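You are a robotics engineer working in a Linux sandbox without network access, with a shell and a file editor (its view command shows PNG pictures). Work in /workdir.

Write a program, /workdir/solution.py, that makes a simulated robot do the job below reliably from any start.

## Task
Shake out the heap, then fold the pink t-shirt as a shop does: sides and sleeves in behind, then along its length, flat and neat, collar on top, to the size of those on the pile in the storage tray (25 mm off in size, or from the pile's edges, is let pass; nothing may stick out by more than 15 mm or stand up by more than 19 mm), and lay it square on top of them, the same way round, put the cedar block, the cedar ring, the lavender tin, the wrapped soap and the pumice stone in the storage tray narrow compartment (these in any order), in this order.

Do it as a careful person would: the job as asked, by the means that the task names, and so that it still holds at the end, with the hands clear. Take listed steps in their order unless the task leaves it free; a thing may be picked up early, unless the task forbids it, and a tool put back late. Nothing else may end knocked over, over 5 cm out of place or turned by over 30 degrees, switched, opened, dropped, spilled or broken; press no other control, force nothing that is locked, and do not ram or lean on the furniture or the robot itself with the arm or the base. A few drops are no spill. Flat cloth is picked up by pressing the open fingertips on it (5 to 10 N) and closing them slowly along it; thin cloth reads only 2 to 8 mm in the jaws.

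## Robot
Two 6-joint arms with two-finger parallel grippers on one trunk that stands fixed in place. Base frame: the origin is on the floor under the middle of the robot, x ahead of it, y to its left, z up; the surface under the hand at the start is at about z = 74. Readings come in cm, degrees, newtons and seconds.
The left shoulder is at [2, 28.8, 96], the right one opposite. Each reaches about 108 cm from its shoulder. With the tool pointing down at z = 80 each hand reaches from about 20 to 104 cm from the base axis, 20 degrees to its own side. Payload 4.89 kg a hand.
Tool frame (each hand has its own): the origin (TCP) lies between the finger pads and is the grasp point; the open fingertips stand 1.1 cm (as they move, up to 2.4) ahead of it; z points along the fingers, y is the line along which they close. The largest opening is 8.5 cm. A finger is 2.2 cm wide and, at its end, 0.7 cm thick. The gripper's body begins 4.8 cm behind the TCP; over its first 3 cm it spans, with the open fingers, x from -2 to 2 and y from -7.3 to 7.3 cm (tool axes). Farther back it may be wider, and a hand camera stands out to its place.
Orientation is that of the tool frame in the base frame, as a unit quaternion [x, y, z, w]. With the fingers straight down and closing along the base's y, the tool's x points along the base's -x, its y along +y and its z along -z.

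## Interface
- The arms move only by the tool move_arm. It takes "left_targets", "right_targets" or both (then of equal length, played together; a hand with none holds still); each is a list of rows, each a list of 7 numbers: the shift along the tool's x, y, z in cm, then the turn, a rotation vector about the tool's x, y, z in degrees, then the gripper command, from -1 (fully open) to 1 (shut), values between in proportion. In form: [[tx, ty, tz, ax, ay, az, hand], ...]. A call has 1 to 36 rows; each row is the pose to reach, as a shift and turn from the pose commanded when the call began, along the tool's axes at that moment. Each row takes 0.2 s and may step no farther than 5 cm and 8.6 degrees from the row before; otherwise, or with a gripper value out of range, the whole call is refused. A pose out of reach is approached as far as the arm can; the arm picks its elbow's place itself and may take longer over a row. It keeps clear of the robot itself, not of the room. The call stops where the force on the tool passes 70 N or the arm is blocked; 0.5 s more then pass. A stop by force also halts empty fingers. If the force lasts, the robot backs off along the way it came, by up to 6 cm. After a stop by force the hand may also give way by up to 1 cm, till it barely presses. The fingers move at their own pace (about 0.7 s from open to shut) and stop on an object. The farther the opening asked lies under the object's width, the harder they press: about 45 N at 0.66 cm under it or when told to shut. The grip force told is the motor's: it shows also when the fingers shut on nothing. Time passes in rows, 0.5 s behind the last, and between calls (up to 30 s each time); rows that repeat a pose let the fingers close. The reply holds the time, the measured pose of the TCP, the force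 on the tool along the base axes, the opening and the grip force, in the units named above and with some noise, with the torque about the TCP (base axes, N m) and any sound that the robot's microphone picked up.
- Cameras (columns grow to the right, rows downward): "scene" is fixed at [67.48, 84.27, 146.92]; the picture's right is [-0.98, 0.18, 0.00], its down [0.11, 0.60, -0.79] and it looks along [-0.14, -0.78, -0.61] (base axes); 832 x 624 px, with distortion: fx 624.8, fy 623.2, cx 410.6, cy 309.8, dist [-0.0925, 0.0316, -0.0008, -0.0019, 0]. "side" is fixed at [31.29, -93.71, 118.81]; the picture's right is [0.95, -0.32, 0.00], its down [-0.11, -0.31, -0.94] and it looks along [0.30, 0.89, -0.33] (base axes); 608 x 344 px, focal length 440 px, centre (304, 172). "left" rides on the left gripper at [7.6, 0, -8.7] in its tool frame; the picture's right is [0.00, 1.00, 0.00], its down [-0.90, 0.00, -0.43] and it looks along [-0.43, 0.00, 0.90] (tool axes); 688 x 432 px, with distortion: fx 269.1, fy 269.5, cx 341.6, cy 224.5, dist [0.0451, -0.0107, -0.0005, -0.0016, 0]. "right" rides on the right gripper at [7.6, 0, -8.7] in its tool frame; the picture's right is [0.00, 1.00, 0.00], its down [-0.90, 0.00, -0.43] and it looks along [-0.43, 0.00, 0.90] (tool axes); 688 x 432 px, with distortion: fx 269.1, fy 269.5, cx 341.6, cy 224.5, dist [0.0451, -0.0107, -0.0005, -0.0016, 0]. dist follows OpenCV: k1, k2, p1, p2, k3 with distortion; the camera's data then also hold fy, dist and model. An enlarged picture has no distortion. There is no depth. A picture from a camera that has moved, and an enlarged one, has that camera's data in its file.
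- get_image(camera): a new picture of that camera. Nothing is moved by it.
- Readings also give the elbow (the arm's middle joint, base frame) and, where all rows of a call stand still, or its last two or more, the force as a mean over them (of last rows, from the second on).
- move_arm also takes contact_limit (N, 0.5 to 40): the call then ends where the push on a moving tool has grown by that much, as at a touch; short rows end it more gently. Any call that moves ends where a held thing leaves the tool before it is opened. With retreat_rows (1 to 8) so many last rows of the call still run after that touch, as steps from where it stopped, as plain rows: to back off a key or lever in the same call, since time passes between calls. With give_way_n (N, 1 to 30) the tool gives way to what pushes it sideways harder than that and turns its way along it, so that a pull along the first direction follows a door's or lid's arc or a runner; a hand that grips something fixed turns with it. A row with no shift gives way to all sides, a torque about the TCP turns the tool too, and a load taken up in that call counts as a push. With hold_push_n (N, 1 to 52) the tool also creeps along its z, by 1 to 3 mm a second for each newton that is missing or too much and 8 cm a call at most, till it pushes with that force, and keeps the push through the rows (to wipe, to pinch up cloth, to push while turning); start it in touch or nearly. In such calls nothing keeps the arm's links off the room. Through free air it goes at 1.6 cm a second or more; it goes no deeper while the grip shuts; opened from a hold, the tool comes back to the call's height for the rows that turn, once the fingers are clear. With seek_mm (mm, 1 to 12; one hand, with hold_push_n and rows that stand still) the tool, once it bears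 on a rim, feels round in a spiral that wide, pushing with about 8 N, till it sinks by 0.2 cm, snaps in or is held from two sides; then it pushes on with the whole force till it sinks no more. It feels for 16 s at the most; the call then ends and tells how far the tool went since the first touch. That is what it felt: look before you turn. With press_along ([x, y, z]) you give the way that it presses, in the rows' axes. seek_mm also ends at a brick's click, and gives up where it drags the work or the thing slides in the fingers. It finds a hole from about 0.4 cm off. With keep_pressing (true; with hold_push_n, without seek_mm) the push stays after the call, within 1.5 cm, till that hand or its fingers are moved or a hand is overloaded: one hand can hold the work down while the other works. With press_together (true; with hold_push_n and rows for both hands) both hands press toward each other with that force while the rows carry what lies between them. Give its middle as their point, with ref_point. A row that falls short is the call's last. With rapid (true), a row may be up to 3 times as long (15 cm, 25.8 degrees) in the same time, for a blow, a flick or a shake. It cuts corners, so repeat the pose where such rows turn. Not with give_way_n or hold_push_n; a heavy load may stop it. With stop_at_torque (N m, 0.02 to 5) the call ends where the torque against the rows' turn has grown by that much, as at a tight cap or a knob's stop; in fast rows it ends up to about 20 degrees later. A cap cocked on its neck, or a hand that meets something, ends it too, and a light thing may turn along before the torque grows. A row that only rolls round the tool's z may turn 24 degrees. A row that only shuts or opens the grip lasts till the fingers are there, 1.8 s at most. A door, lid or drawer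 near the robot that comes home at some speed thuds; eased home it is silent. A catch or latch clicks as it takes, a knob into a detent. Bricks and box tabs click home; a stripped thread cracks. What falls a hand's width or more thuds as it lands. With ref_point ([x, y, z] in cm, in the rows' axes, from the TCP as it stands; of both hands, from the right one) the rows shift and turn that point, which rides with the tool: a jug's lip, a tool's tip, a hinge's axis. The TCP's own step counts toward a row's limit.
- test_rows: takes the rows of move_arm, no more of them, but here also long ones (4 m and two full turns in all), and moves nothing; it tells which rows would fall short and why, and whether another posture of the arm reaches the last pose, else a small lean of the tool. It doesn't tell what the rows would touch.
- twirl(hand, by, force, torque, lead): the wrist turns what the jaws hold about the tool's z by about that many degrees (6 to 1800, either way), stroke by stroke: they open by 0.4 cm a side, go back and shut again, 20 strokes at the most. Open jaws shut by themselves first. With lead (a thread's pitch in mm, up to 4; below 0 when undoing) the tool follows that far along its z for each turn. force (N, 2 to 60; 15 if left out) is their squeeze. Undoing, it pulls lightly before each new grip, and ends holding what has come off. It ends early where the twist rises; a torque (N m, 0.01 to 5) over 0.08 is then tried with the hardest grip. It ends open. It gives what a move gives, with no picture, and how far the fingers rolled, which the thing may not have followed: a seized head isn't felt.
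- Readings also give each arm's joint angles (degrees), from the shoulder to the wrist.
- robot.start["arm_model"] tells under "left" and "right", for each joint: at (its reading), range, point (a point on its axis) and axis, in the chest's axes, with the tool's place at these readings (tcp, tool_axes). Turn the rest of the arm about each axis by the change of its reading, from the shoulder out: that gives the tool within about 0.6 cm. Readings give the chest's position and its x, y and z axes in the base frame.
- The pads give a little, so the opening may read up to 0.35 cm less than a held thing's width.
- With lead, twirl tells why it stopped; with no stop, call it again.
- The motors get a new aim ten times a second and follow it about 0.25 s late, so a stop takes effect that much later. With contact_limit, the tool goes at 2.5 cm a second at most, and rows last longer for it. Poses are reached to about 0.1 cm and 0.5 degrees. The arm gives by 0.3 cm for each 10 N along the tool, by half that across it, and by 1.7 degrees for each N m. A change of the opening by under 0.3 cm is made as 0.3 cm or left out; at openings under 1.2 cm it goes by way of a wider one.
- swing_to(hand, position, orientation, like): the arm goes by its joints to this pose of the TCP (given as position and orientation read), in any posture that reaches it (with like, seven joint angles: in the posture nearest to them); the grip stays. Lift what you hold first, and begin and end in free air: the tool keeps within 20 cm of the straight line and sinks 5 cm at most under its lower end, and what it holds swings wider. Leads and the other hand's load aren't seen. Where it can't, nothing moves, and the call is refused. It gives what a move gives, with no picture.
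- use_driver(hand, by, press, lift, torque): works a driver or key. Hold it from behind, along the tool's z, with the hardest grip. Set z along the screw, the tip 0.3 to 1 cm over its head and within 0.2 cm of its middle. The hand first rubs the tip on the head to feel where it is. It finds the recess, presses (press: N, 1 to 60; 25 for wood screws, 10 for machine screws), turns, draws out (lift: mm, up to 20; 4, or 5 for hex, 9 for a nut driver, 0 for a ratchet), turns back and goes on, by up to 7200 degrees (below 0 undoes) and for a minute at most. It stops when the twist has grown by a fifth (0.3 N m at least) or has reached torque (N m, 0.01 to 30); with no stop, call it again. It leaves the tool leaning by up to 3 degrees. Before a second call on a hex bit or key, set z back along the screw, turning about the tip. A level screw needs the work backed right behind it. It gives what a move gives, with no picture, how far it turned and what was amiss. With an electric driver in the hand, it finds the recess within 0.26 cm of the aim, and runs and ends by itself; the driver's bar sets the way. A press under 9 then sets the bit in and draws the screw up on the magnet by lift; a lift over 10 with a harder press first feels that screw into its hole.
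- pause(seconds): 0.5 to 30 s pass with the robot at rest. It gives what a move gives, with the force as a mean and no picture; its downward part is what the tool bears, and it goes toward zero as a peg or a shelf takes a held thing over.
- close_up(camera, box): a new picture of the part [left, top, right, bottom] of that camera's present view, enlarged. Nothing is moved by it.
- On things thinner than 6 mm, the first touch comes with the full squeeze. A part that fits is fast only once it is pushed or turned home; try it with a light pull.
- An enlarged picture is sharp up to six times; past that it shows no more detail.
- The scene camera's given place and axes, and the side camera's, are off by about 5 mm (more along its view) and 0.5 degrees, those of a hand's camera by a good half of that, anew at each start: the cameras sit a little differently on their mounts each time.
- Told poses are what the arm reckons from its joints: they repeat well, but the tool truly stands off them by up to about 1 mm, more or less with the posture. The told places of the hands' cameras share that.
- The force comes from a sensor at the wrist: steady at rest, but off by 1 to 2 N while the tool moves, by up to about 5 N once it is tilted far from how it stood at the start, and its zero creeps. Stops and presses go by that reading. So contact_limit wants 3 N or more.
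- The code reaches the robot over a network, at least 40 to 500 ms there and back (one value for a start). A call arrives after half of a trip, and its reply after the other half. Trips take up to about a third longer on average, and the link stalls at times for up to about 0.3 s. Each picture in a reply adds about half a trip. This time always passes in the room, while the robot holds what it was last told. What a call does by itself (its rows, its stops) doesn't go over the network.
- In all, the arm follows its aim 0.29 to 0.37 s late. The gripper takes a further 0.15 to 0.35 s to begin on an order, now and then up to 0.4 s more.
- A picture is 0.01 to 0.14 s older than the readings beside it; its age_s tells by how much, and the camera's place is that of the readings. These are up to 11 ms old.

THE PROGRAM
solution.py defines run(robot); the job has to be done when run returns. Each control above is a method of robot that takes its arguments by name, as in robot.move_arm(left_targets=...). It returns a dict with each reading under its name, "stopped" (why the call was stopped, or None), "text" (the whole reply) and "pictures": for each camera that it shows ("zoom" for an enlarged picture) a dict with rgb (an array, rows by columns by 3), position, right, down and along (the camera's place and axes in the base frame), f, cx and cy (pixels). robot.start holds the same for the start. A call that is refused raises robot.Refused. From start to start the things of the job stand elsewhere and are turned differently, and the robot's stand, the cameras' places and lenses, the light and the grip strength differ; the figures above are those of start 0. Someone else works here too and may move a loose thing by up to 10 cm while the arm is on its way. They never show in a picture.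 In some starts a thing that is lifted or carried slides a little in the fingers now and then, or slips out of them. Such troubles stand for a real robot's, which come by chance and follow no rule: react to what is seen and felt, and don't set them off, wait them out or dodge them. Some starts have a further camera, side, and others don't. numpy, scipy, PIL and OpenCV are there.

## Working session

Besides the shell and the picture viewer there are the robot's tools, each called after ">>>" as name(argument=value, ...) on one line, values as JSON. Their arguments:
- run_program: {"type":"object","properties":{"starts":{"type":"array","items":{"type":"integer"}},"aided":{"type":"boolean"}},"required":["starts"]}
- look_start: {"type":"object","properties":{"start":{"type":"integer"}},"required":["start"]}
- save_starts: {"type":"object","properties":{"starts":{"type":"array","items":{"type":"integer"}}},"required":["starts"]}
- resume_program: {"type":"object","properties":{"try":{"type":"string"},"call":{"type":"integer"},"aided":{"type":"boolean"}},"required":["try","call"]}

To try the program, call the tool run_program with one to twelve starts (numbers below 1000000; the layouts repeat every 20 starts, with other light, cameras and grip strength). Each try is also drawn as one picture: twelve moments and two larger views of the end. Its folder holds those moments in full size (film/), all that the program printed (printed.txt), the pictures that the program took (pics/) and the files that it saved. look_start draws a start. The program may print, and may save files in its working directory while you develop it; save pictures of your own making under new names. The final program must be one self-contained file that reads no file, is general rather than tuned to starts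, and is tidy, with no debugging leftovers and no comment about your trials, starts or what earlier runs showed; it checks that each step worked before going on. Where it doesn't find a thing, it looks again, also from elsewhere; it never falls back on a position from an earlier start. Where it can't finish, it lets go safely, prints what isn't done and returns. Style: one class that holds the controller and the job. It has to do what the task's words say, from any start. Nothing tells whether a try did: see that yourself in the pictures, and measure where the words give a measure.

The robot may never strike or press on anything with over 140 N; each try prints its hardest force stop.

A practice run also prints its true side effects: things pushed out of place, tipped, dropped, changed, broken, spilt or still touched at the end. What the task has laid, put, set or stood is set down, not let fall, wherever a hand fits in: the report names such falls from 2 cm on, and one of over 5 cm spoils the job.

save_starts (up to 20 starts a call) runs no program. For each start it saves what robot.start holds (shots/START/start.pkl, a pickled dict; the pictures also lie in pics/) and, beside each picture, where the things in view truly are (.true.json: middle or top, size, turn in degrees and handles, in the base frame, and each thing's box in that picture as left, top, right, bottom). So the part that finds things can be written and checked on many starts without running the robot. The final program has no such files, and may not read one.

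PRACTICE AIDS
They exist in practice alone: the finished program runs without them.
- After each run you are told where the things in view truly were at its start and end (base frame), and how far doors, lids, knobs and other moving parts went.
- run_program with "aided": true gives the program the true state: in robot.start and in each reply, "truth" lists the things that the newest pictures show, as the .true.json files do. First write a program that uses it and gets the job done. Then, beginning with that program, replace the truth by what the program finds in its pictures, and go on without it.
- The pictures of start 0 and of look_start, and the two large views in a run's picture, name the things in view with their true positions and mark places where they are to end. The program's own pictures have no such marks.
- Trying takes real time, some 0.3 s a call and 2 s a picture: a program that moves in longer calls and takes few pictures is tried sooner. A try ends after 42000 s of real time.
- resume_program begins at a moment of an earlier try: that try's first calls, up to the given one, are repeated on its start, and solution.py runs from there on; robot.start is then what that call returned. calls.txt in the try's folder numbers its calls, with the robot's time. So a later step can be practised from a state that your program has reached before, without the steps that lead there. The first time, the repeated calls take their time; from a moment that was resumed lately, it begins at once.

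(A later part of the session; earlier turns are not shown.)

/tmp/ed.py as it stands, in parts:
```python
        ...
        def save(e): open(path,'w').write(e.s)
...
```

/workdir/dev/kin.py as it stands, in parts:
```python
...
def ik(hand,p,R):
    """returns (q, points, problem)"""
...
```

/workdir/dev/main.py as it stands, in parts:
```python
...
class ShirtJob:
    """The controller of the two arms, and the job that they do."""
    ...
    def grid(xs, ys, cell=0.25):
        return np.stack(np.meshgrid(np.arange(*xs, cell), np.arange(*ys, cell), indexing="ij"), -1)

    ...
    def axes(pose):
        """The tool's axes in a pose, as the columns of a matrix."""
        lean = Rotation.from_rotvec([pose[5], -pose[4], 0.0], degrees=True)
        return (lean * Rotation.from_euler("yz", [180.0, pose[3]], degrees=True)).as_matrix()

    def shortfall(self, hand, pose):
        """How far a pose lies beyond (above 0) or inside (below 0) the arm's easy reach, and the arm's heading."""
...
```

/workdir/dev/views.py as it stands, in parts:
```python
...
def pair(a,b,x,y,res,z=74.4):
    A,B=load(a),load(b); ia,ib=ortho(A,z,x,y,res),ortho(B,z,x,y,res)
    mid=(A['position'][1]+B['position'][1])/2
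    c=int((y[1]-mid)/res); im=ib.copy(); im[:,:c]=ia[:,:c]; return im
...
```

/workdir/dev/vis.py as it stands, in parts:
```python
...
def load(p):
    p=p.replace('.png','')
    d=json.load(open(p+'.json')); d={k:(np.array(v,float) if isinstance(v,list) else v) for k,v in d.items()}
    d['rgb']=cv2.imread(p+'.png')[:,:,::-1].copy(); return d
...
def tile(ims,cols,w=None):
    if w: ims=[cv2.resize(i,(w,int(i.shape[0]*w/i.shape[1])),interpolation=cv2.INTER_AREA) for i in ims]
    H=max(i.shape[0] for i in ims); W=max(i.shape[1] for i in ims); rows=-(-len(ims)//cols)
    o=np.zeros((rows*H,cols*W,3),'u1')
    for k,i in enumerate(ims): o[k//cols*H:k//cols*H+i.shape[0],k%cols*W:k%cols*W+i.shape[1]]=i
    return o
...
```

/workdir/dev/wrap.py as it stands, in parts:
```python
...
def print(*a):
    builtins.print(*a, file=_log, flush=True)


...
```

>>> resume_program(try="009_start7", call=53, aided=true)

```text
start 7: the program ran to its end; ended at 191 s after 37 calls; force stops 0; side effects: none; picture: runs/010_start7/film.png
truly, at the start (base frame, cm): pink t-shirt middle [49.3, -6.8, 78.4], its own corners (two of the hem, then the upper outer ends) [[58.7, -6.0, 74.3], [48.3, -8.6, 74.2], [57.4, 5.7, 75.2], [56.2, -12.7, 74.1]], the middle of its top edge [38.4, -3.6, 74.4], 12% lying open; cedar block middle [78.6, -37.0, 75.9], turned -100.0 degrees; storage tray narrow compartment top [47.8, -33.5, 74.5], turned -92.0 degrees; cedar ring middle [81.7, -53.2, 75.7], turned -108.0 degrees; lavender tin middle [84.1, -43.5, 76.0], turned -108.0 degrees; wrapped soap middle [76.3, -46.7, 75.9], turned -100.0 degrees; pumice stone middle [73.9, -56.5, 76.2], turned -100.0 degrees; folded pink t-shirt middle [47.0, -54.8, 77.4], turned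 -91.0 degrees; folded pink t-shirt middle [47.9, -54.8, 75.4], turned -93.0 degrees; storage tray middle [47.3, -50.5, 75.5], turned -92.0 degrees; clothes tub middle [59.8, 20.5, 78.5], turned -93.0 degrees; small board middle [79.6, -47.5, 74.4], turned -104.0 degrees; blue scarf middle [66.9, -82.9, 76.7], its own corners [[73.5, -75.9, 74.4], [57.9, -76.7, 74.4], [58.3, -87.6, 74.4], [76.5, -90.4, 74.6]], 28% lying open; shallow tub middle [66.5, -83.1, 76.5], turned -90.0 degrees
truly, at the end (base frame, cm): pink t-shirt middle [59.1, 5.0, 75.1], its own corners (two of the hem, then the upper outer ends) [[64.3, 42.3, 74.2], [54.0, 34.2, 74.1], [53.7, -14.9, 74.1], [58.4, -10.0, 75.6]], the middle of its top edge [60.0, -25.3, 74.2], 50% lying open; cedar block middle [78.6, -37.0, 75.9], turned -100.0 degrees; storage tray narrow compartment top [47.8, -33.5, 74.5], turned -92.0 degrees; cedar ring middle [81.7, -53.2, 75.7], turned -108.0 degrees; lavender tin middle [84.1, -43.5, 76.0], turned -108.0 degrees; wrapped soap middle [76.3, -46.7, 75.9], turned -100.0 degrees; pumice stone middle [73.9, -56.5, 76.2], turned -100.0 degrees; storage tray middle [47.3, -50.5, 75.5], turned -92.0 degrees; folded pink t-shirt middle [47.9, -54.8, 75.4], turned -93.0 degrees; folded pink t-shirt middle [47.0, -54.8, 77.4], turned -91.0 degrees; small board middle [79.6, -47.5, 74.4], turned -104.0 degrees
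EXC RuntimeError('the arm was stopped (out of reach)')
layout 18 clock 191 real 4162
```

```bash
cd /workdir; cut -c1-260 runs/010_start7/log.txt | sed -n '14,200p'; ls runs/010_start7/pics | grep png | tr '\n' ' '
```

```text
   3087s c143.3 #8 n6   | l [80.6 17.7 92.1 90.2 -0.0 0.2] e0.1 F[0.0 -0.2 0.0] w4.97 g0 
> find_tub () 
   3093s c145.4 #9 n7   | l [76.5 17.8 112.2 -0.1 -5.2 -0.2] e0.1 F[0.4 0.4 -0.4] w8.51 g0 
   photo #10 left
> read_tub (pic) 
< read_tub True [91.9 17.8 -0.0]
> view_cloth () 
   3101s c147.8 #11 n7   | l [54.0 27.7 116.7 -90.0 0.3 0.2] e0.1 F[0.4 -0.3 -0.1] w8.51 g0 | r [54.1 -11.1 116.9 89.5 0.0 0.0] e0.1 F[-0.1 0.1 0.1] w8.51 g0 
   photo #12 left
   photo #13 right
< view_cloth (<(352, 379)> <(352, 379, 2)> {left:pic right:pic}) 
> match_flat (<(352, 379)> <(352, 379, 2)>) 
< match_flat ([46.7 38.9 -91.0] [49.0 38.8 -92.4]) 
   score [0.1  0.19] 2964.875
> neckline ([49.0 38.8 -92.4] {left:pic right:pic}) 
< neckline 0.234 
> fold_sides ([60.5 35.9] [60.2 -22.8]) 
> fold_far_side ([60.5 35.9] [60.2 -22.8]) 
> hang ([60.5 35.9] [60.2 -22.8] 29.0 56) 
> pinch ({left:[60.5 35.9 74.0 -90.2 0.0 0.0] right:[60.2 -22.8 74.0 89.8 0.0 0.0]} 5.0) 
   3120s c150.9 #16 n9   | l [60.4 35.8 74.6 -90.3 -0.2 0.1] e0.2 F[0.7 -0.3 0.5] w5.04 g0 | r [60.4 -22.8 74.5 89.8 0.0 0.2] e0.1 F[0.3 0.1 0.6] w5.0 g0 
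   3283s c157.9 #17 n7 {hold_push_n:7}  | l [60.5 36.3 74.2 -90.3 0.1 -0.1] e0.4 F[-0.7 -2.0 7.3] w0.23 g8 | r [60.4 -23.3 74.1 90.0 0.0 0.2] e0.4 F[1.1 1.7 7.1] w0.4 g9 
        T ([66.7 38.4 74.2] [25.8 38.5 74.2] [40.3 -11.8 74.1] [79.6 -14.5 74.1] [47.9 -27.0 74.2]) {'centre': [48.2, 3.5, 74.4], 'top_z': 76.5, 'lies_open': 0.83}
   3362s c161.0 #18 n12   | l [29.1 40.1 129.8 -90.1 -12.6 -7.9] e0.3 F[0.5 0.0 -2.0] w0.23 g7 | r [29.0 -18.6 129.6 89.8 0.2 -0.0] e0.4 F[-0.1 0.3 -0.6] w0.4 g9 
        T ([29.0 40.6 121.4] [25.4 36.0 91.3] [19.5 -12.8 82.2] [30.3 -12.2 109.3] [26.7 -24.1 117.7]) {'centre': [26.2, 4.8, 108.7], 'top_z': 131.1, 'lies_open': 0.2}
        T ([28.8 40.6 121.4] [24.9 36.0 91.4] [18.3 -12.9 82.5] [30.4 -12.1 109.4] [26.9 -24.1 117.7]) {'centre': [26.3, 4.8, 108.7], 'top_z': 131.2, 'lies_open': 0.2}
        T ([28.8 40.6 121.4] [24.8 35.9 91.4] [18.4 -13.1 82.5] [30.9 -12.1 109.4] [27.3 -24.0 117.6]) {'centre': [26.9, 4.8, 108.7], 'top_z': 131.2, 'lies_open': 0.21}
   3567s c167.4 #21 n27   | l [72.5 41.3 74.9 -89.8 -30.6 0.2] e0.7 F[-1.2 1.3 -1.9] w0.23 g7 | r [72.8 -19.6 75.1 90.3 -30.2 -0.4] e0.2 F[0.2 0.8 0.2] w0.4 g9 
        T ([64.5 42.0 74.2] [34.5 35.4 74.7] [24.4 -12.2 75.0] [55.1 -10.4 75.1] [60.4 -24.7 74.3]) {'centre': [53.0, 5.1, 74.7], 'top_z': 77.2, 'lies_open': 0.75}
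        T ([64.5 42.0 74.2] [34.5 35.3 74.7] [24.4 -12.2 75.0] [55.1 -10.4 75.1] [60.4 -24.7 74.3]) {'centre': [53.0, 5.1, 74.7], 'top_z': 77.2, 'lies_open': 0.75}
        T ([64.5 42.0 74.2] [34.5 35.4 74.7] [24.4 -12.2 75.0] [55.1 -10.4 75.1] [60.4 -24.7 74.3]) {'centre': [53.0, 5.1, 74.7], 'top_z': 77.2, 'lies_open': 0.75}
> release ({left:1 right:-1} 3.0) 
   3608s c170.4 #24 n7   | l [75.0 41.4 92.0 -89.9 -30.5 0.3] e0.1 F[-0.9 1.8 -1.8] w3.04 g0 | r [75.3 -19.7 92.0 89.9 -28.6 0.3] e0.1 F[0.9 0.2 0.1] w3.01 g0 
        T ([64.4 41.9 74.2] [34.4 35.3 74.6] [24.5 -12.3 75.0] [55.0 -10.4 75.1] [60.3 -24.8 74.2]) {'centre': [52.9, 5.0, 74.7], 'top_z': 77.1, 'lies_open': 0.75}
> view_cloth () 
   3612s c172.5 #25 n6   | l [54.1 27.7 116.9 -89.9 0.1 -0.1] e0.1 F[0.6 0.0 0.1] w8.51 g0 | r [54.0 -11.2 116.8 90.1 -0.3 -0.2] e0.0 F[0.0 0.3 0.0] w8.48 g0 
   photo #26 left
   photo #27 right
< view_cloth (<(352, 379)> <(352, 379, 2)> {left:pic right:pic}) 
> fold_near_side ([59.0 8.2 -90.0] <(42046, 2)>) 
> pinch ({left:[45.8 37.6 74.0 -89.3 0.0 0.0] right:[46.5 -20.4 74.0 90.7 0.0 0.0]} 5.0) 
   3629s c175.4 #29 n9   | l [45.7 37.5 74.4 -89.4 -0.2 -0.3] e0.1 F[0.5 -0.5 0.2] w4.97 g0 | r [46.7 -20.4 74.4 91.1 0.1 0.1] e0.2 F[-0.2 1.2 0.9] w5.04 g0 
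   3915s c182.4 #30 n7 {hold_push_n:7}  | l [45.7 38.0 74.1 -89.4 0.2 -0.1] e0.3 F[-0.5 0.2 6.7] w0.4 g6 | r [46.8 -20.9 74.1 91.0 0.2 0.2] e0.3 F[-1.1 1.3 5.9] w0.4 g8 
        T ([63.2 41.9 74.2] [36.1 35.6 75.1] [25.8 -13.7 75.0] [54.3 -10.8 74.7] [59.3 -24.8 74.2]) {'centre': [52.9, 4.9, 74.6], 'top_z': 77.4, 'lies_open': 0.74}
   4013s c185.3 #31 n11   | l [68.8 38.7 94.6 -89.2 29.6 0.3] e0.4 F[1.7 -2.0 0.7] w0.36 g4 | r [69.5 -20.8 94.8 90.7 30.1 0.3] e0.3 F[-1.4 0.8 -0.8] w0.4 g8 
        T ([67.0 42.0 76.9] [66.8 37.7 85.0] [60.1 -14.9 76.5] [62.1 -10.3 74.5] [69.9 -24.4 82.7]) {'centre': [67.9, 5.1, 81.6], 'top_z': 95.9, 'lies_open': 0.21}
        T ([67.2 42.0 76.9] [66.7 37.7 85.0] [60.0 -14.9 76.4] [62.1 -10.3 74.5] [69.9 -24.4 82.7]) {'centre': [67.8, 5.1, 81.6], 'top_z': 95.9, 'lies_open': 0.21}
   4118s c189.1 #34 n14   | l [46.8 38.4 75.2 -89.3 28.1 0.3] e0.0 F[3.0 -1.8 1.6] w0.36 g5 | r [47.5 -21.3 75.3 90.7 29.8 0.2] e0.1 F[0.1 0.8 0.7] w0.4 g8 
        T ([64.3 42.3 74.2] [54.0 34.2 74.1] [53.7 -14.9 74.1] [58.2 -10.0 75.5] [60.0 -25.3 74.2]) {'centre': [59.0, 5.0, 75.2], 'top_z': 78.1, 'lies_open': 0.5}
> release ({left:1 right:-1} 3.0) 
   4162s c191.0 #37 n6   | l [45.8 38.4 77.0 -89.3 28.1 0.3] e15.0 F[2.3 -1.4 1.4] w3.04 g0 | r [46.2 -21.3 77.4 90.7 29.9 0.1] e14.7 F[-0.7 0.4 0.2] w3.01 g0 
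        T ([64.3 42.3 74.2] [54.0 34.2 74.1] [53.7 -14.9 74.1] [58.4 -10.0 75.6] [60.0 -25.3 74.2]) {'centre': [59.1, 5.0, 75.1], 'top_z': 78.0, 'lies_open': 0.5}
Traceback (most recent call last):
  File "solution.py", line 1158, in run
    job.run()
    ~~~~~~~^^
  File "solution.py", line 1187, in run
    strip, width = self.fold_sides(*self.shake_out())
                   ~~~~~~~~~~~~~~~^^^^^^^^^^^^^^^^^^^
  File "solution.py", line 1140, in outer
    out = inner(*a, **k) if static else inner(self, *a, **k)
                                        ~~~~~^^^^^^^^^^^^^^^
  File "solution.py", line 874, in fold_sides
    self.fold_near_side(place, points[mask])
    ~~~~~~~~~~~~~~~~~~~^^^^^^^^^^^^^^^^^^^^^
  File "solution.py", line 1140, in outer
    out = inner(*a, **k) if static else inner(self, *a, **k)
                                        ~~~~~^^^^^^^^^^^^^^^
  File "solution.py", line 867, in fold_near_side
    self.release(SIDE, 3.0)
    ~~~~~~~~~~~~^^^^^^^^^^^
  File "solution.py", line 1140, in outer
    out = inner(*a, **k) if static else inner(self, *a, **k)
                                        ~~~~~^^^^^^^^^^^^^^^
  File "solution.py", line 593, in release
    self.move({"open": dict.fromkeys(hands, opening)}, {**back, "pace": 2.5}, up)
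    ~~~~~~~~~^^^^^^^^^^^^^^^^^^^^^^^^^^^^^^^^^^^^^^^^^^^^^^^^^^^^^^^^^^^^^^^^^^^^
  File "solution.py", line 1167, in move
    out = super().move(*legs, **k)
  File "solution.py", line 175, in move
    raise RuntimeError(f"the arm was stopped ({self.readings['stopped'] or 'out of reach'})")
RuntimeError: the arm was stopped (out of reach)

075_left.png 084_left.png 086_left.png 087_right.png 088_scene.png 089_zoom.png 094_scene.png 095_side.png 097_scene.png 098_side.png 101_left.png 102_right.png 103_scene.png 108_scene.png 109_side.png 111_scene.png 112_side.png 
```

```bash
cd /workdir; python3 - <<'EOF'
import sys; sys.path.insert(0,'/workdir/dev')
from views import *
d='runs/010_start7/pics/'
def crop(n,b=(100,170,700,560)): return cv2.resize(load(d+n)['rgb'][b[1]:b[3],b[0]:b[2]],(600,390))
x=(20,92); y=(-33,47)
ims=[grid(pair(d+'101_left.png',d+'102_right.png',x,y,.15),x,y,.15),crop('094_scene',(200,0,832,420)),crop('097_scene'),crop('103_scene'),crop('108_scene'),crop('111_scene')]
ims+=[cv2.resize(load(d+n)['rgb'],(600,340)) for n in('098_side','109_side','112_side')]
save('dev/o.png',tile(ims,3))
EOF
cat runs/010_start7/calls.txt | tail -42 | head -42 | tr '\n' ';'; python3 -c "
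import sys; sys.path.insert(0,'dev')
import main,numpy as np
from kin import ik
class R: start={}
J=main.ShirtJob(R())
for p in ([46.8,38.4,75.2,-89.3,28.1,.3],[45.8,38.4,77,-89.3,28.1,.3],[45.3,38.4,78,-89.3,28.1,.3],[44.5,38.4,79.6,-89.3,28.1,.3]):
    p=np.array(p); A=J.axes(p); q=ik('left',p[:3]-2.5*A[:,2],A); print(q[0].round(),q[2],J.shortfall('left',p), q[1][3:6].round())
"
```

```text
49 113.7 s move_arm;50 115.8 s move_arm;51 122.0 s move_arm;52 124.7 s move_arm;53 126.7 s move_arm;54 128.4 s move_arm;55 130.6 s move_arm;56 130.7 s get_image;57 133.2 s move_arm;58 136.4 s move_arm;59 137.9 s move_arm;60 140.7 s move_arm;61 143.3 s move_arm;62 145.4 s move_arm;63 145.5 s get_image;64 147.8 s move_arm;65 147.8 s get_image;66 147.9 s get_image;67 148.1 s get_image;68 148.3 s close_up;69 150.9 s move_arm;70 157.9 s move_arm;71 161.0 s move_arm;72 161.1 s get_image;73 161.2 s get_image;74 167.4 s move_arm;75 167.5 s get_image;76 167.6 s get_image;77 170.4 s move_arm;78 172.5 s move_arm;79 172.5 s get_image;80 172.6 s get_image;81 172.8 s get_image;82 175.4 s move_arm;83 182.4 s move_arm;84 185.3 s move_arm;85 185.4 s get_image;86 185.5 s get_image;87 189.1 s move_arm;88 189.1 s get_image;89 189.2 s get_image;90 191.0 s move_arm;[ -21.   29.  157.  213.   81. -108.]  (0.0, array([0.93642171, 0.35087658])) [[21. 48. 94.]
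 [26. 35. 94.]
 [34. 38. 99.]]
[ -21.   22.  159.  208.   80. -108.]  (np.float64(-0.9564917368126977), array([0.93121131, 0.36447977])) [[ 20.  47.  96.]
 [ 25.  35.  96.]
 [ 33.  38. 101.]]
[ -22.   19.  160.  205.   80. -109.]  (np.float64(-1.5307309244671767), array([0.92835354, 0.37169842])) [[ 19.  47.  97.]
 [ 24.  35.  97.]
 [ 33.  38. 102.]]
[ -23.   12.  161.  199.   80. -109.]  (np.float64(-2.4570585038628057), array([0.92338087, 0.3838851 ])) [[ 19.  47.  99.]
 [ 24.  35.  99.]
 [ 32.  38. 103.]]
```

View /workdir/dev/o.png

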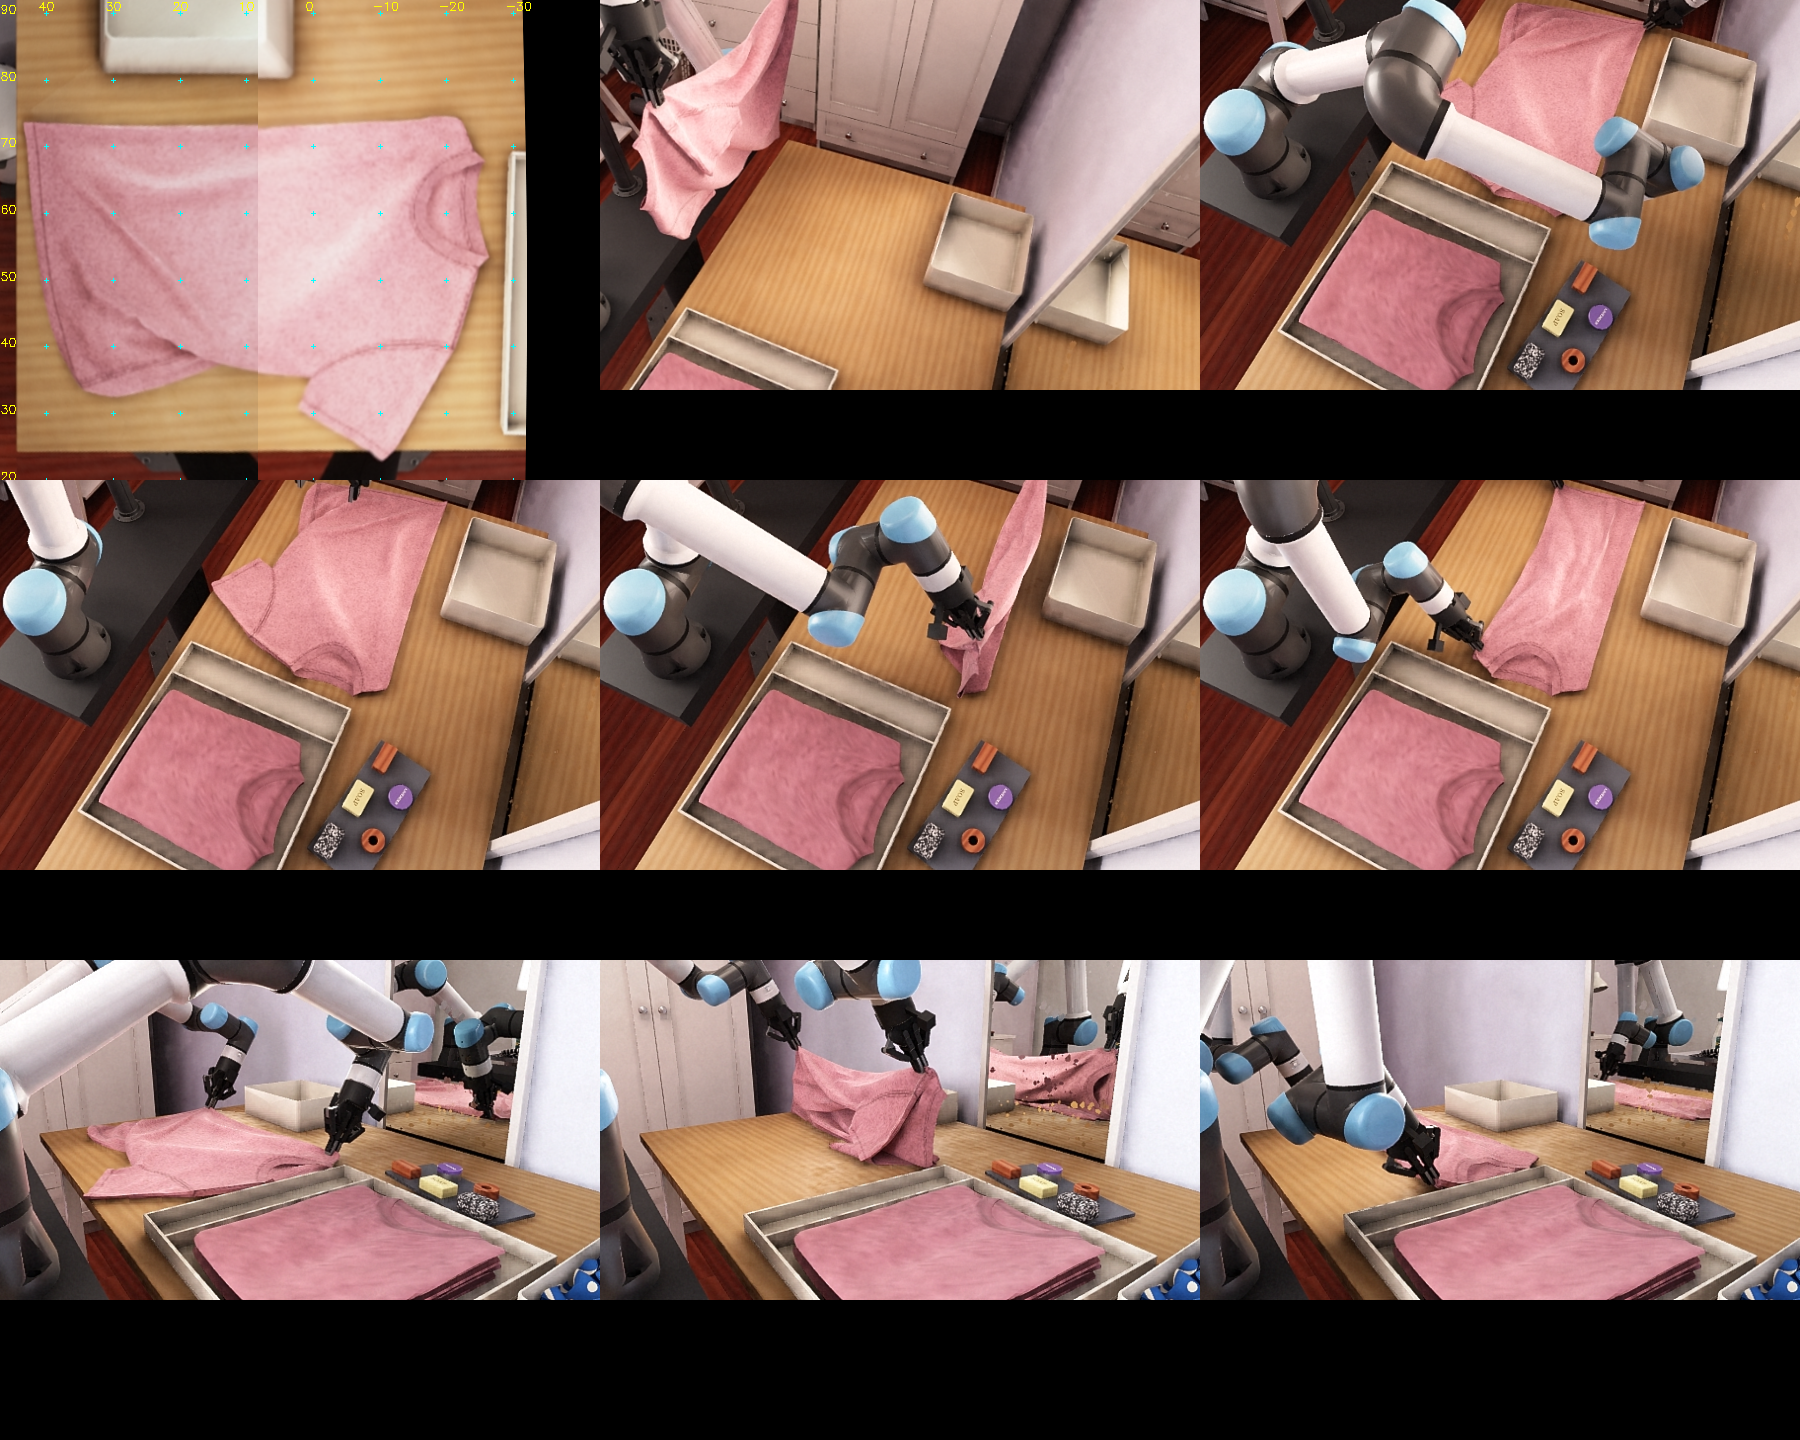

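```bash
cd /workdir; for s in 7 2; do grep -A14 -m1 '> lay_flat' runs/009_start$s/log.txt | cut -c1-280; done; grep -h -B3 -A2 '> stretch' runs/009_start2/log.txt | grep -E '^   [0-9]' | sed -e 's/stopped in row \([0-9]*\) (\([a-z]*\).*muc/stop \1 \2/' | cut -c1-200
```

```text
> lay_flat ([72.3 41.0] [44.8 -6.9] 21.0) 
> pinch ({left:([72.3 41.0] -119.9) right:([44.8 -6.9] 60.1)} 5.0) 
   2539s c102.0 #47 n9   | l [72.1 41.2 74.5 -119.7 -0.1 0.4] e0.2 F[0.6 0.1 0.5] w4.97 g0 | r [44.8 -6.8 74.5 60.1 0.2 0.1] e0.1 F[0.5 0.4 0.8] w5.04 g0 
   2814s c109.9 #48 n5 {hold_push_n:7}  | l [72.2 41.2 73.9 -119.7 -0.1 0.4] e0.6 F[-1.5 -0.1 6.5] w0.59 g7 | r [44.8 -6.8 74.1 60.0 0.2 0.1] e0.4 F[1.0 0.8 7.4] w0.56 g4 
        T ([41.0 17.7 74.2] [72.7 42.1 75.4] [36.3 6.9 74.7] [59.0 -27.7 74.1] [55.3 -23.0 74.8]) {'centre': [60.5, 1.9, 74.7], 'top_z': 78.2, 'lies_open': 0.51}
   2911s c113.7 #49 n15   | l [78.0 38.4 141.6 -90.3 32.5 4.1] e0.4 F[2.2 -1.9 1.2] w0.59 g6 | r [78.6 -17.1 141.7 89.8 38.3 6.1] e0.4 F[-0.6 0.5 -1.1] w0.36 g33 
        T ([79.4 38.7 101.0] [77.2 39.2 142.9] [76.6 -12.2 125.7] [83.5 -12.1 88.5] [80.9 -23.9 123.2]) {'centre': [79.9, 5.3, 120.3], 'top_z': 144.5, 'lies_open': 0.14}
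> stretch (8) 
   2959s c115.8 #50 n8 {contact_limit:3.5} stopped in row 8 (right hand): the force on the tool changed by as muc | l [78.1 40.9 141.7 -90.3 32.6 3.9] e1.5 F[2.3 -4.1 1.1] w0.59 g7 | r [78.7 -19.6 141.7 89.8 38.4 6.1] e1.4 F[-0.8 2.6 -0.6] w0.36 g32 
        T ([77.8 38.3 101.4] [77.3 41.8 142.9] [76.6 -10.7 127.9] [79.0 -10.8 89.0] [79.4 -24.8 122.8]) {'centre': [78.6, 5.4, 121.8], 'top_z': 144.4, 'lies_open': 0.09}
< stretch 59.5 
   3125s c122.0 #51 n27   | l [28.0 38.1 75.5 -89.8 -15.8 -8.2] e0.1 F[0.5 -1.0 -1.1] w0.56 g6 | r [28.5 -21.7 75.6 90.2 0.0 -0.2] e0.4 F[1.2 2.8 0.7] w0.32 g32 
        T ([68.1 37.0 74.2] [28.3 39.2 76.7] [39.6 -12.7 74.1] [81.1 -13.3 74.1] [46.8 -27.6 74.2]) {'centre': [48.1, 3.1, 74.6], 'top_z': 78.8, 'lies_open': 0.84}
> release ({left:1 right:-1}) 
   3169s c124.7 #52 n7   | l [29.4 38.8 92.0 -89.8 -15.6 -8.2] e0.1 F[0.1 0.8 -1.2] w3.96 g0 | r [28.4 -21.7 91.9 90.2 0.1 -0.1] e0.1 F[-0.1 0.7 -0.3] w4.03 g0 
> lay_flat ([75.4 46.6] [42.8 -1.2] 21.0) 
> pinch ({left:([75.4 46.6] -124.3) right:([42.8 -1.2] 55.7)} 5.0) 
   2150s c98.6 #47 n9   | l [75.6 46.5 74.5 -124.1 0.3 -0.4] e0.2 F[0.6 0.3 0.5] w4.99 g0 | r [42.8 -1.2 74.5 55.5 -0.1 0.1] e0.1 F[0.1 0.2 -0.4] w4.96 g0 
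        T ([42.7 21.8 74.2] [75.7 48.0 74.2] [34.0 13.3 74.7] [70.5 -22.6 75.4] [56.1 -17.2 74.2]) {'centre': [61.8, 7.4, 74.7], 'top_z': 77.3, 'lies_open': 0.57}
   2472s c108.4 #48 n5 {hold_push_n:7}  | l [75.6 46.5 74.1 -124.1 0.0 0.0] e0.5 F[-1.2 0.2 7.0] w0.51 g4 | r [42.9 -1.2 74.1 55.5 0.3 0.0] e0.3 F[0.7 0.2 6.4] w0.45 g6 
        T ([42.7 21.8 74.2] [76.5 47.3 74.0] [34.5 11.7 74.8] [70.1 -22.6 75.4] [54.7 -16.7 74.2]) {'centre': [61.6, 7.4, 74.8], 'top_z': 77.6, 'lies_open': 0.56}
   2598s c112.3 #49 n16   | l [82.2 42.4 141.7 -90.3 38.3 6.4] e0.4 F[-0.3 -0.6 -1.5] w0.32 g29 | r [83.1 -15.7 141.5 90.1 44.0 7.2] e0.5 F[1.9 1.2 -1.2] w0.4 g5 
        T ([82.6 39.5 101.3] [82.3 44.4 141.8] [80.3 -9.9 127.0] [87.4 -9.1 88.8] [84.8 -21.4 123.1]) {'centre': [84.1, 7.7, 120.3], 'top_z': 144.1, 'lies_open': 0.16}
> stretch (8) 
   2640s c114.3 #50 n8 {contact_limit:3.5} stopped in row 7 (right hand): the force on the tool changed by as muc | l [82.2 44.3 141.7 -90.1 38.6 6.7] e2.1 F[-0.3 -2.4 -1.0] w0.32 g29 | r [83.1 -17.7 141.5 90.1 44.2 7.4] e2.0 F[1.3 3.0 -0.8] w0.4 g4 
        T ([80.9 40.0 101.4] [82.3 46.3 141.8] [81.0 -8.9 128.8] [83.7 -8.2 89.2] [84.3 -22.1 122.9]) {'centre': [82.7, 7.7, 121.5], 'top_z': 144.1, 'lies_open': 0.11}
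< stretch 61.0 
   2791s c120.5 #51 n27   | l [32.5 42.4 75.5 -90.1 -6.1 -3.8] e0.1 F[0.9 -1.5 0.4] w0.32 g29 | r [33.1 -18.7 75.5 89.9 0.1 0.1] e0.1 F[0.5 1.8 -0.1] w0.4 g4 
        T ([72.8 40.5 74.7] [32.3 44.4 75.4] [42.7 -9.2 74.1] [85.6 -9.9 75.1] [51.5 -24.2 74.2]) {'centre': [52.7, 6.5, 74.6], 'top_z': 78.8, 'lies_open': 0.84}
> release ({left:1 right:-1}) 
   1705s c79.8 #39 n12   | l [39.7 42.3 125.8 -90.1 -0.2 0.0] e0.3 F[-0.1 -0.5 -0.4] w0.24 g29 | r [39.4 -17.7 125.9 89.9 0.2 -0.0] e0.2 F[-0.4 0.8 -1.3] w0.45 g29 
   1848s c83.9 #40 n16 {contact_limit:3.5} stopped in row 16 (right hand): the force on the tool changed by as mu | l [39.7 50.0 125.7 -90.1 -0.2 -0.1] e0.3 F[0.3 -3.0 -0.4] w0.24 g29 | r [39.4 -25.3 
   2598s c112.3 #49 n16   | l [82.2 42.4 141.7 -90.3 38.3 6.4] e0.4 F[-0.3 -0.6 -1.5] w0.32 g29 | r [83.1 -15.7 141.5 90.1 44.0 7.2] e0.5 F[1.9 1.2 -1.2] w0.4 g5 
   2640s c114.3 #50 n8 {contact_limit:3.5} stop 7 right | l [82.2 44.3 141.7 -90.1 38.6 6.7] e2.1 F[-0.3 -2.4 -1.0] w0.32 g29 | r [83.1 -17.7 141.5 90.1 44.2 7.4] e2.0 F[1.3 3.0 -0.8] w0.4 g4 
   3163s c140.6 #59 n13   | l [82.3 42.2 141.6 -89.7 38.2 7.3] e0.4 F[-0.4 -0.1 -1.4] w0.35 g29 | r [79.9 -4.9 141.5 89.8 44.2 14.0] e0.6 F[2.3 -0.3 -1.2] w0.32 g29 
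   3210s c143.2 #60 n9 {contact_limit:3.5}  | l [82.3 46.1 141.7 -89.7 38.4 7.1] e0.1 F[-0.2 -2.5 -0.8] w0.35 g29 | r [79.9 -8.9 141.5 89.9 44.3 14.0] e0.0 F[1.5 3.0 -1.2] w0.32 g29 
   3720s c169.8 #69 n13   | l [82.2 42.1 141.7 -90.0 38.7 7.2] e0.5 F[-0.6 0.2 -1.5] w0.35 g29 | r [79.0 -2.9 141.5 90.2 45.7 15.9] e0.6 F[1.1 1.0 -2.0] w0.51 g3 
   3768s c172.1 #70 n8 {contact_limit:3.5}  | l [82.2 46.0 141.7 -90.0 38.7 7.2] e0.1 F[-0.3 -0.5 -0.9] w0.35 g29 | r [79.0 -6.9 141.4 90.3 45.5 16.0] e0.1 F[1.8 0.9 -1.7] w0.51 g4 
   4501s c200.9 #79 n13   | l [82.3 42.4 141.7 -89.7 38.5 6.9] e0.4 F[-0.3 0.1 -0.9] w0.29 g29 | r [79.8 -4.6 141.6 90.0 44.2 14.1] e0.5 F[2.4 0.5 -2.1] w0.64 g4 
   4604s c203.0 #80 n8 {contact_limit:3.5} stop 8 right | l [82.4 45.0 141.6 -89.7 38.5 6.7] e1.4 F[-0.7 -2.1 -1.2] w0.29 g29 | r [79.8 -7.1 141.7 90.0 44.3 14.2] e1.4 F[1.6 2.2 -1.9] w0.64 g4 
   5116s c225.5 #89 n13   | l [82.5 41.9 141.6 -90.0 38.3 7.1] e0.5 F[-0.7 0.6 -1.5] w0.45 g29 | r [78.8 -5.1 141.6 89.8 42.5 13.7] e0.6 F[1.8 0.4 -2.3] w0.35 g29 
   5159s c227.8 #90 n8 {contact_limit:3.5}  | l [82.5 45.9 141.6 -90.0 38.3 7.1] e0.1 F[-0.4 -0.7 -1.0] w0.45 g29 | r [78.9 -9.1 141.6 90.0 42.5 13.7] e0.1 F[1.3 1.4 -1.7] w0.35 g30 
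   5623s c253.7 #99 n13   | l [82.3 42.2 141.7 -89.8 38.6 6.9] e0.3 F[-0.5 0.0 -1.6] w0.24 g29 | r [78.7 -4.8 141.6 89.6 44.5 14.0] e0.5 F[1.3 0.5 -1.8] w0.61 g5 
   5664s c256.0 #100 n8 {contact_limit:3.5} stop 8 right | l [82.3 45.1 141.7 -89.9 38.5 6.8] e1.1 F[-0.9 -2.6 -1.2] w0.24 g29 | r [78.7 -7.5 141.4 89.7 44.4 14.1] e1.3 F[2.1 3.0 -1.5] w0.61 g4 
   6192s c284.7 #109 n13   | l [82.3 42.2 141.6 -90.0 38.6 7.2] e0.4 F[-0.5 -0.1 -1.2] w0.48 g7 | r [79.3 -2.9 141.6 90.2 45.2 15.2] e0.6 F[1.6 -0.2 -2.4] w0.32 g29 
   6251s c287.0 #110 n8 {contact_limit:3.5}  | l [82.3 46.1 141.6 -89.8 38.6 7.1] e0.1 F[-0.6 -0.7 -1.2] w0.48 g7 | r [79.3 -6.9 141.6 90.2 45.2 15.2] e0.0 F[1.8 0.5 -1.3] w0.32 g29 
```

```bash
cd /workdir; wc -l dev/main.py; ls runs dev
```

```text
1047 dev/main.py
dev:
base.py
col.py
ed.py
kin.py
main.py
main_v1.py
mock.py
o.png
o2.png
off.py
p1.py
p2.py
p3.py
p4.py
r7.py
scenes0.png
scenes1.png
scenes2.png
scenes3.png
surv.py
truth.py
views.py
vis.py
wrap.py
x1.py
x2.py
x3.py
x4.py

runs:
002_start0
003_start11
003_start13
003_start14
003_start15
003_start17
003_start18
003_start19
003_start2
003_start3
003_start4
003_start6
003_start7
004_start0
004_start10
004_start15
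004_start3
004_start7
004_start8
005_start0
005_start1
005_start12
005_start19
005_start2
005_start5
006_start16
006_start27
006_start33
006_start4
006_start48
006_start9
007_start0
007_start1
007_start16
007_start19
007_start2
007_start9
008_start0
008_start1
008_start15
008_start2
008_start7
008_start9
009_start0
009_start1
009_start15
009_start2
009_start7
009_start9
010_start7
```

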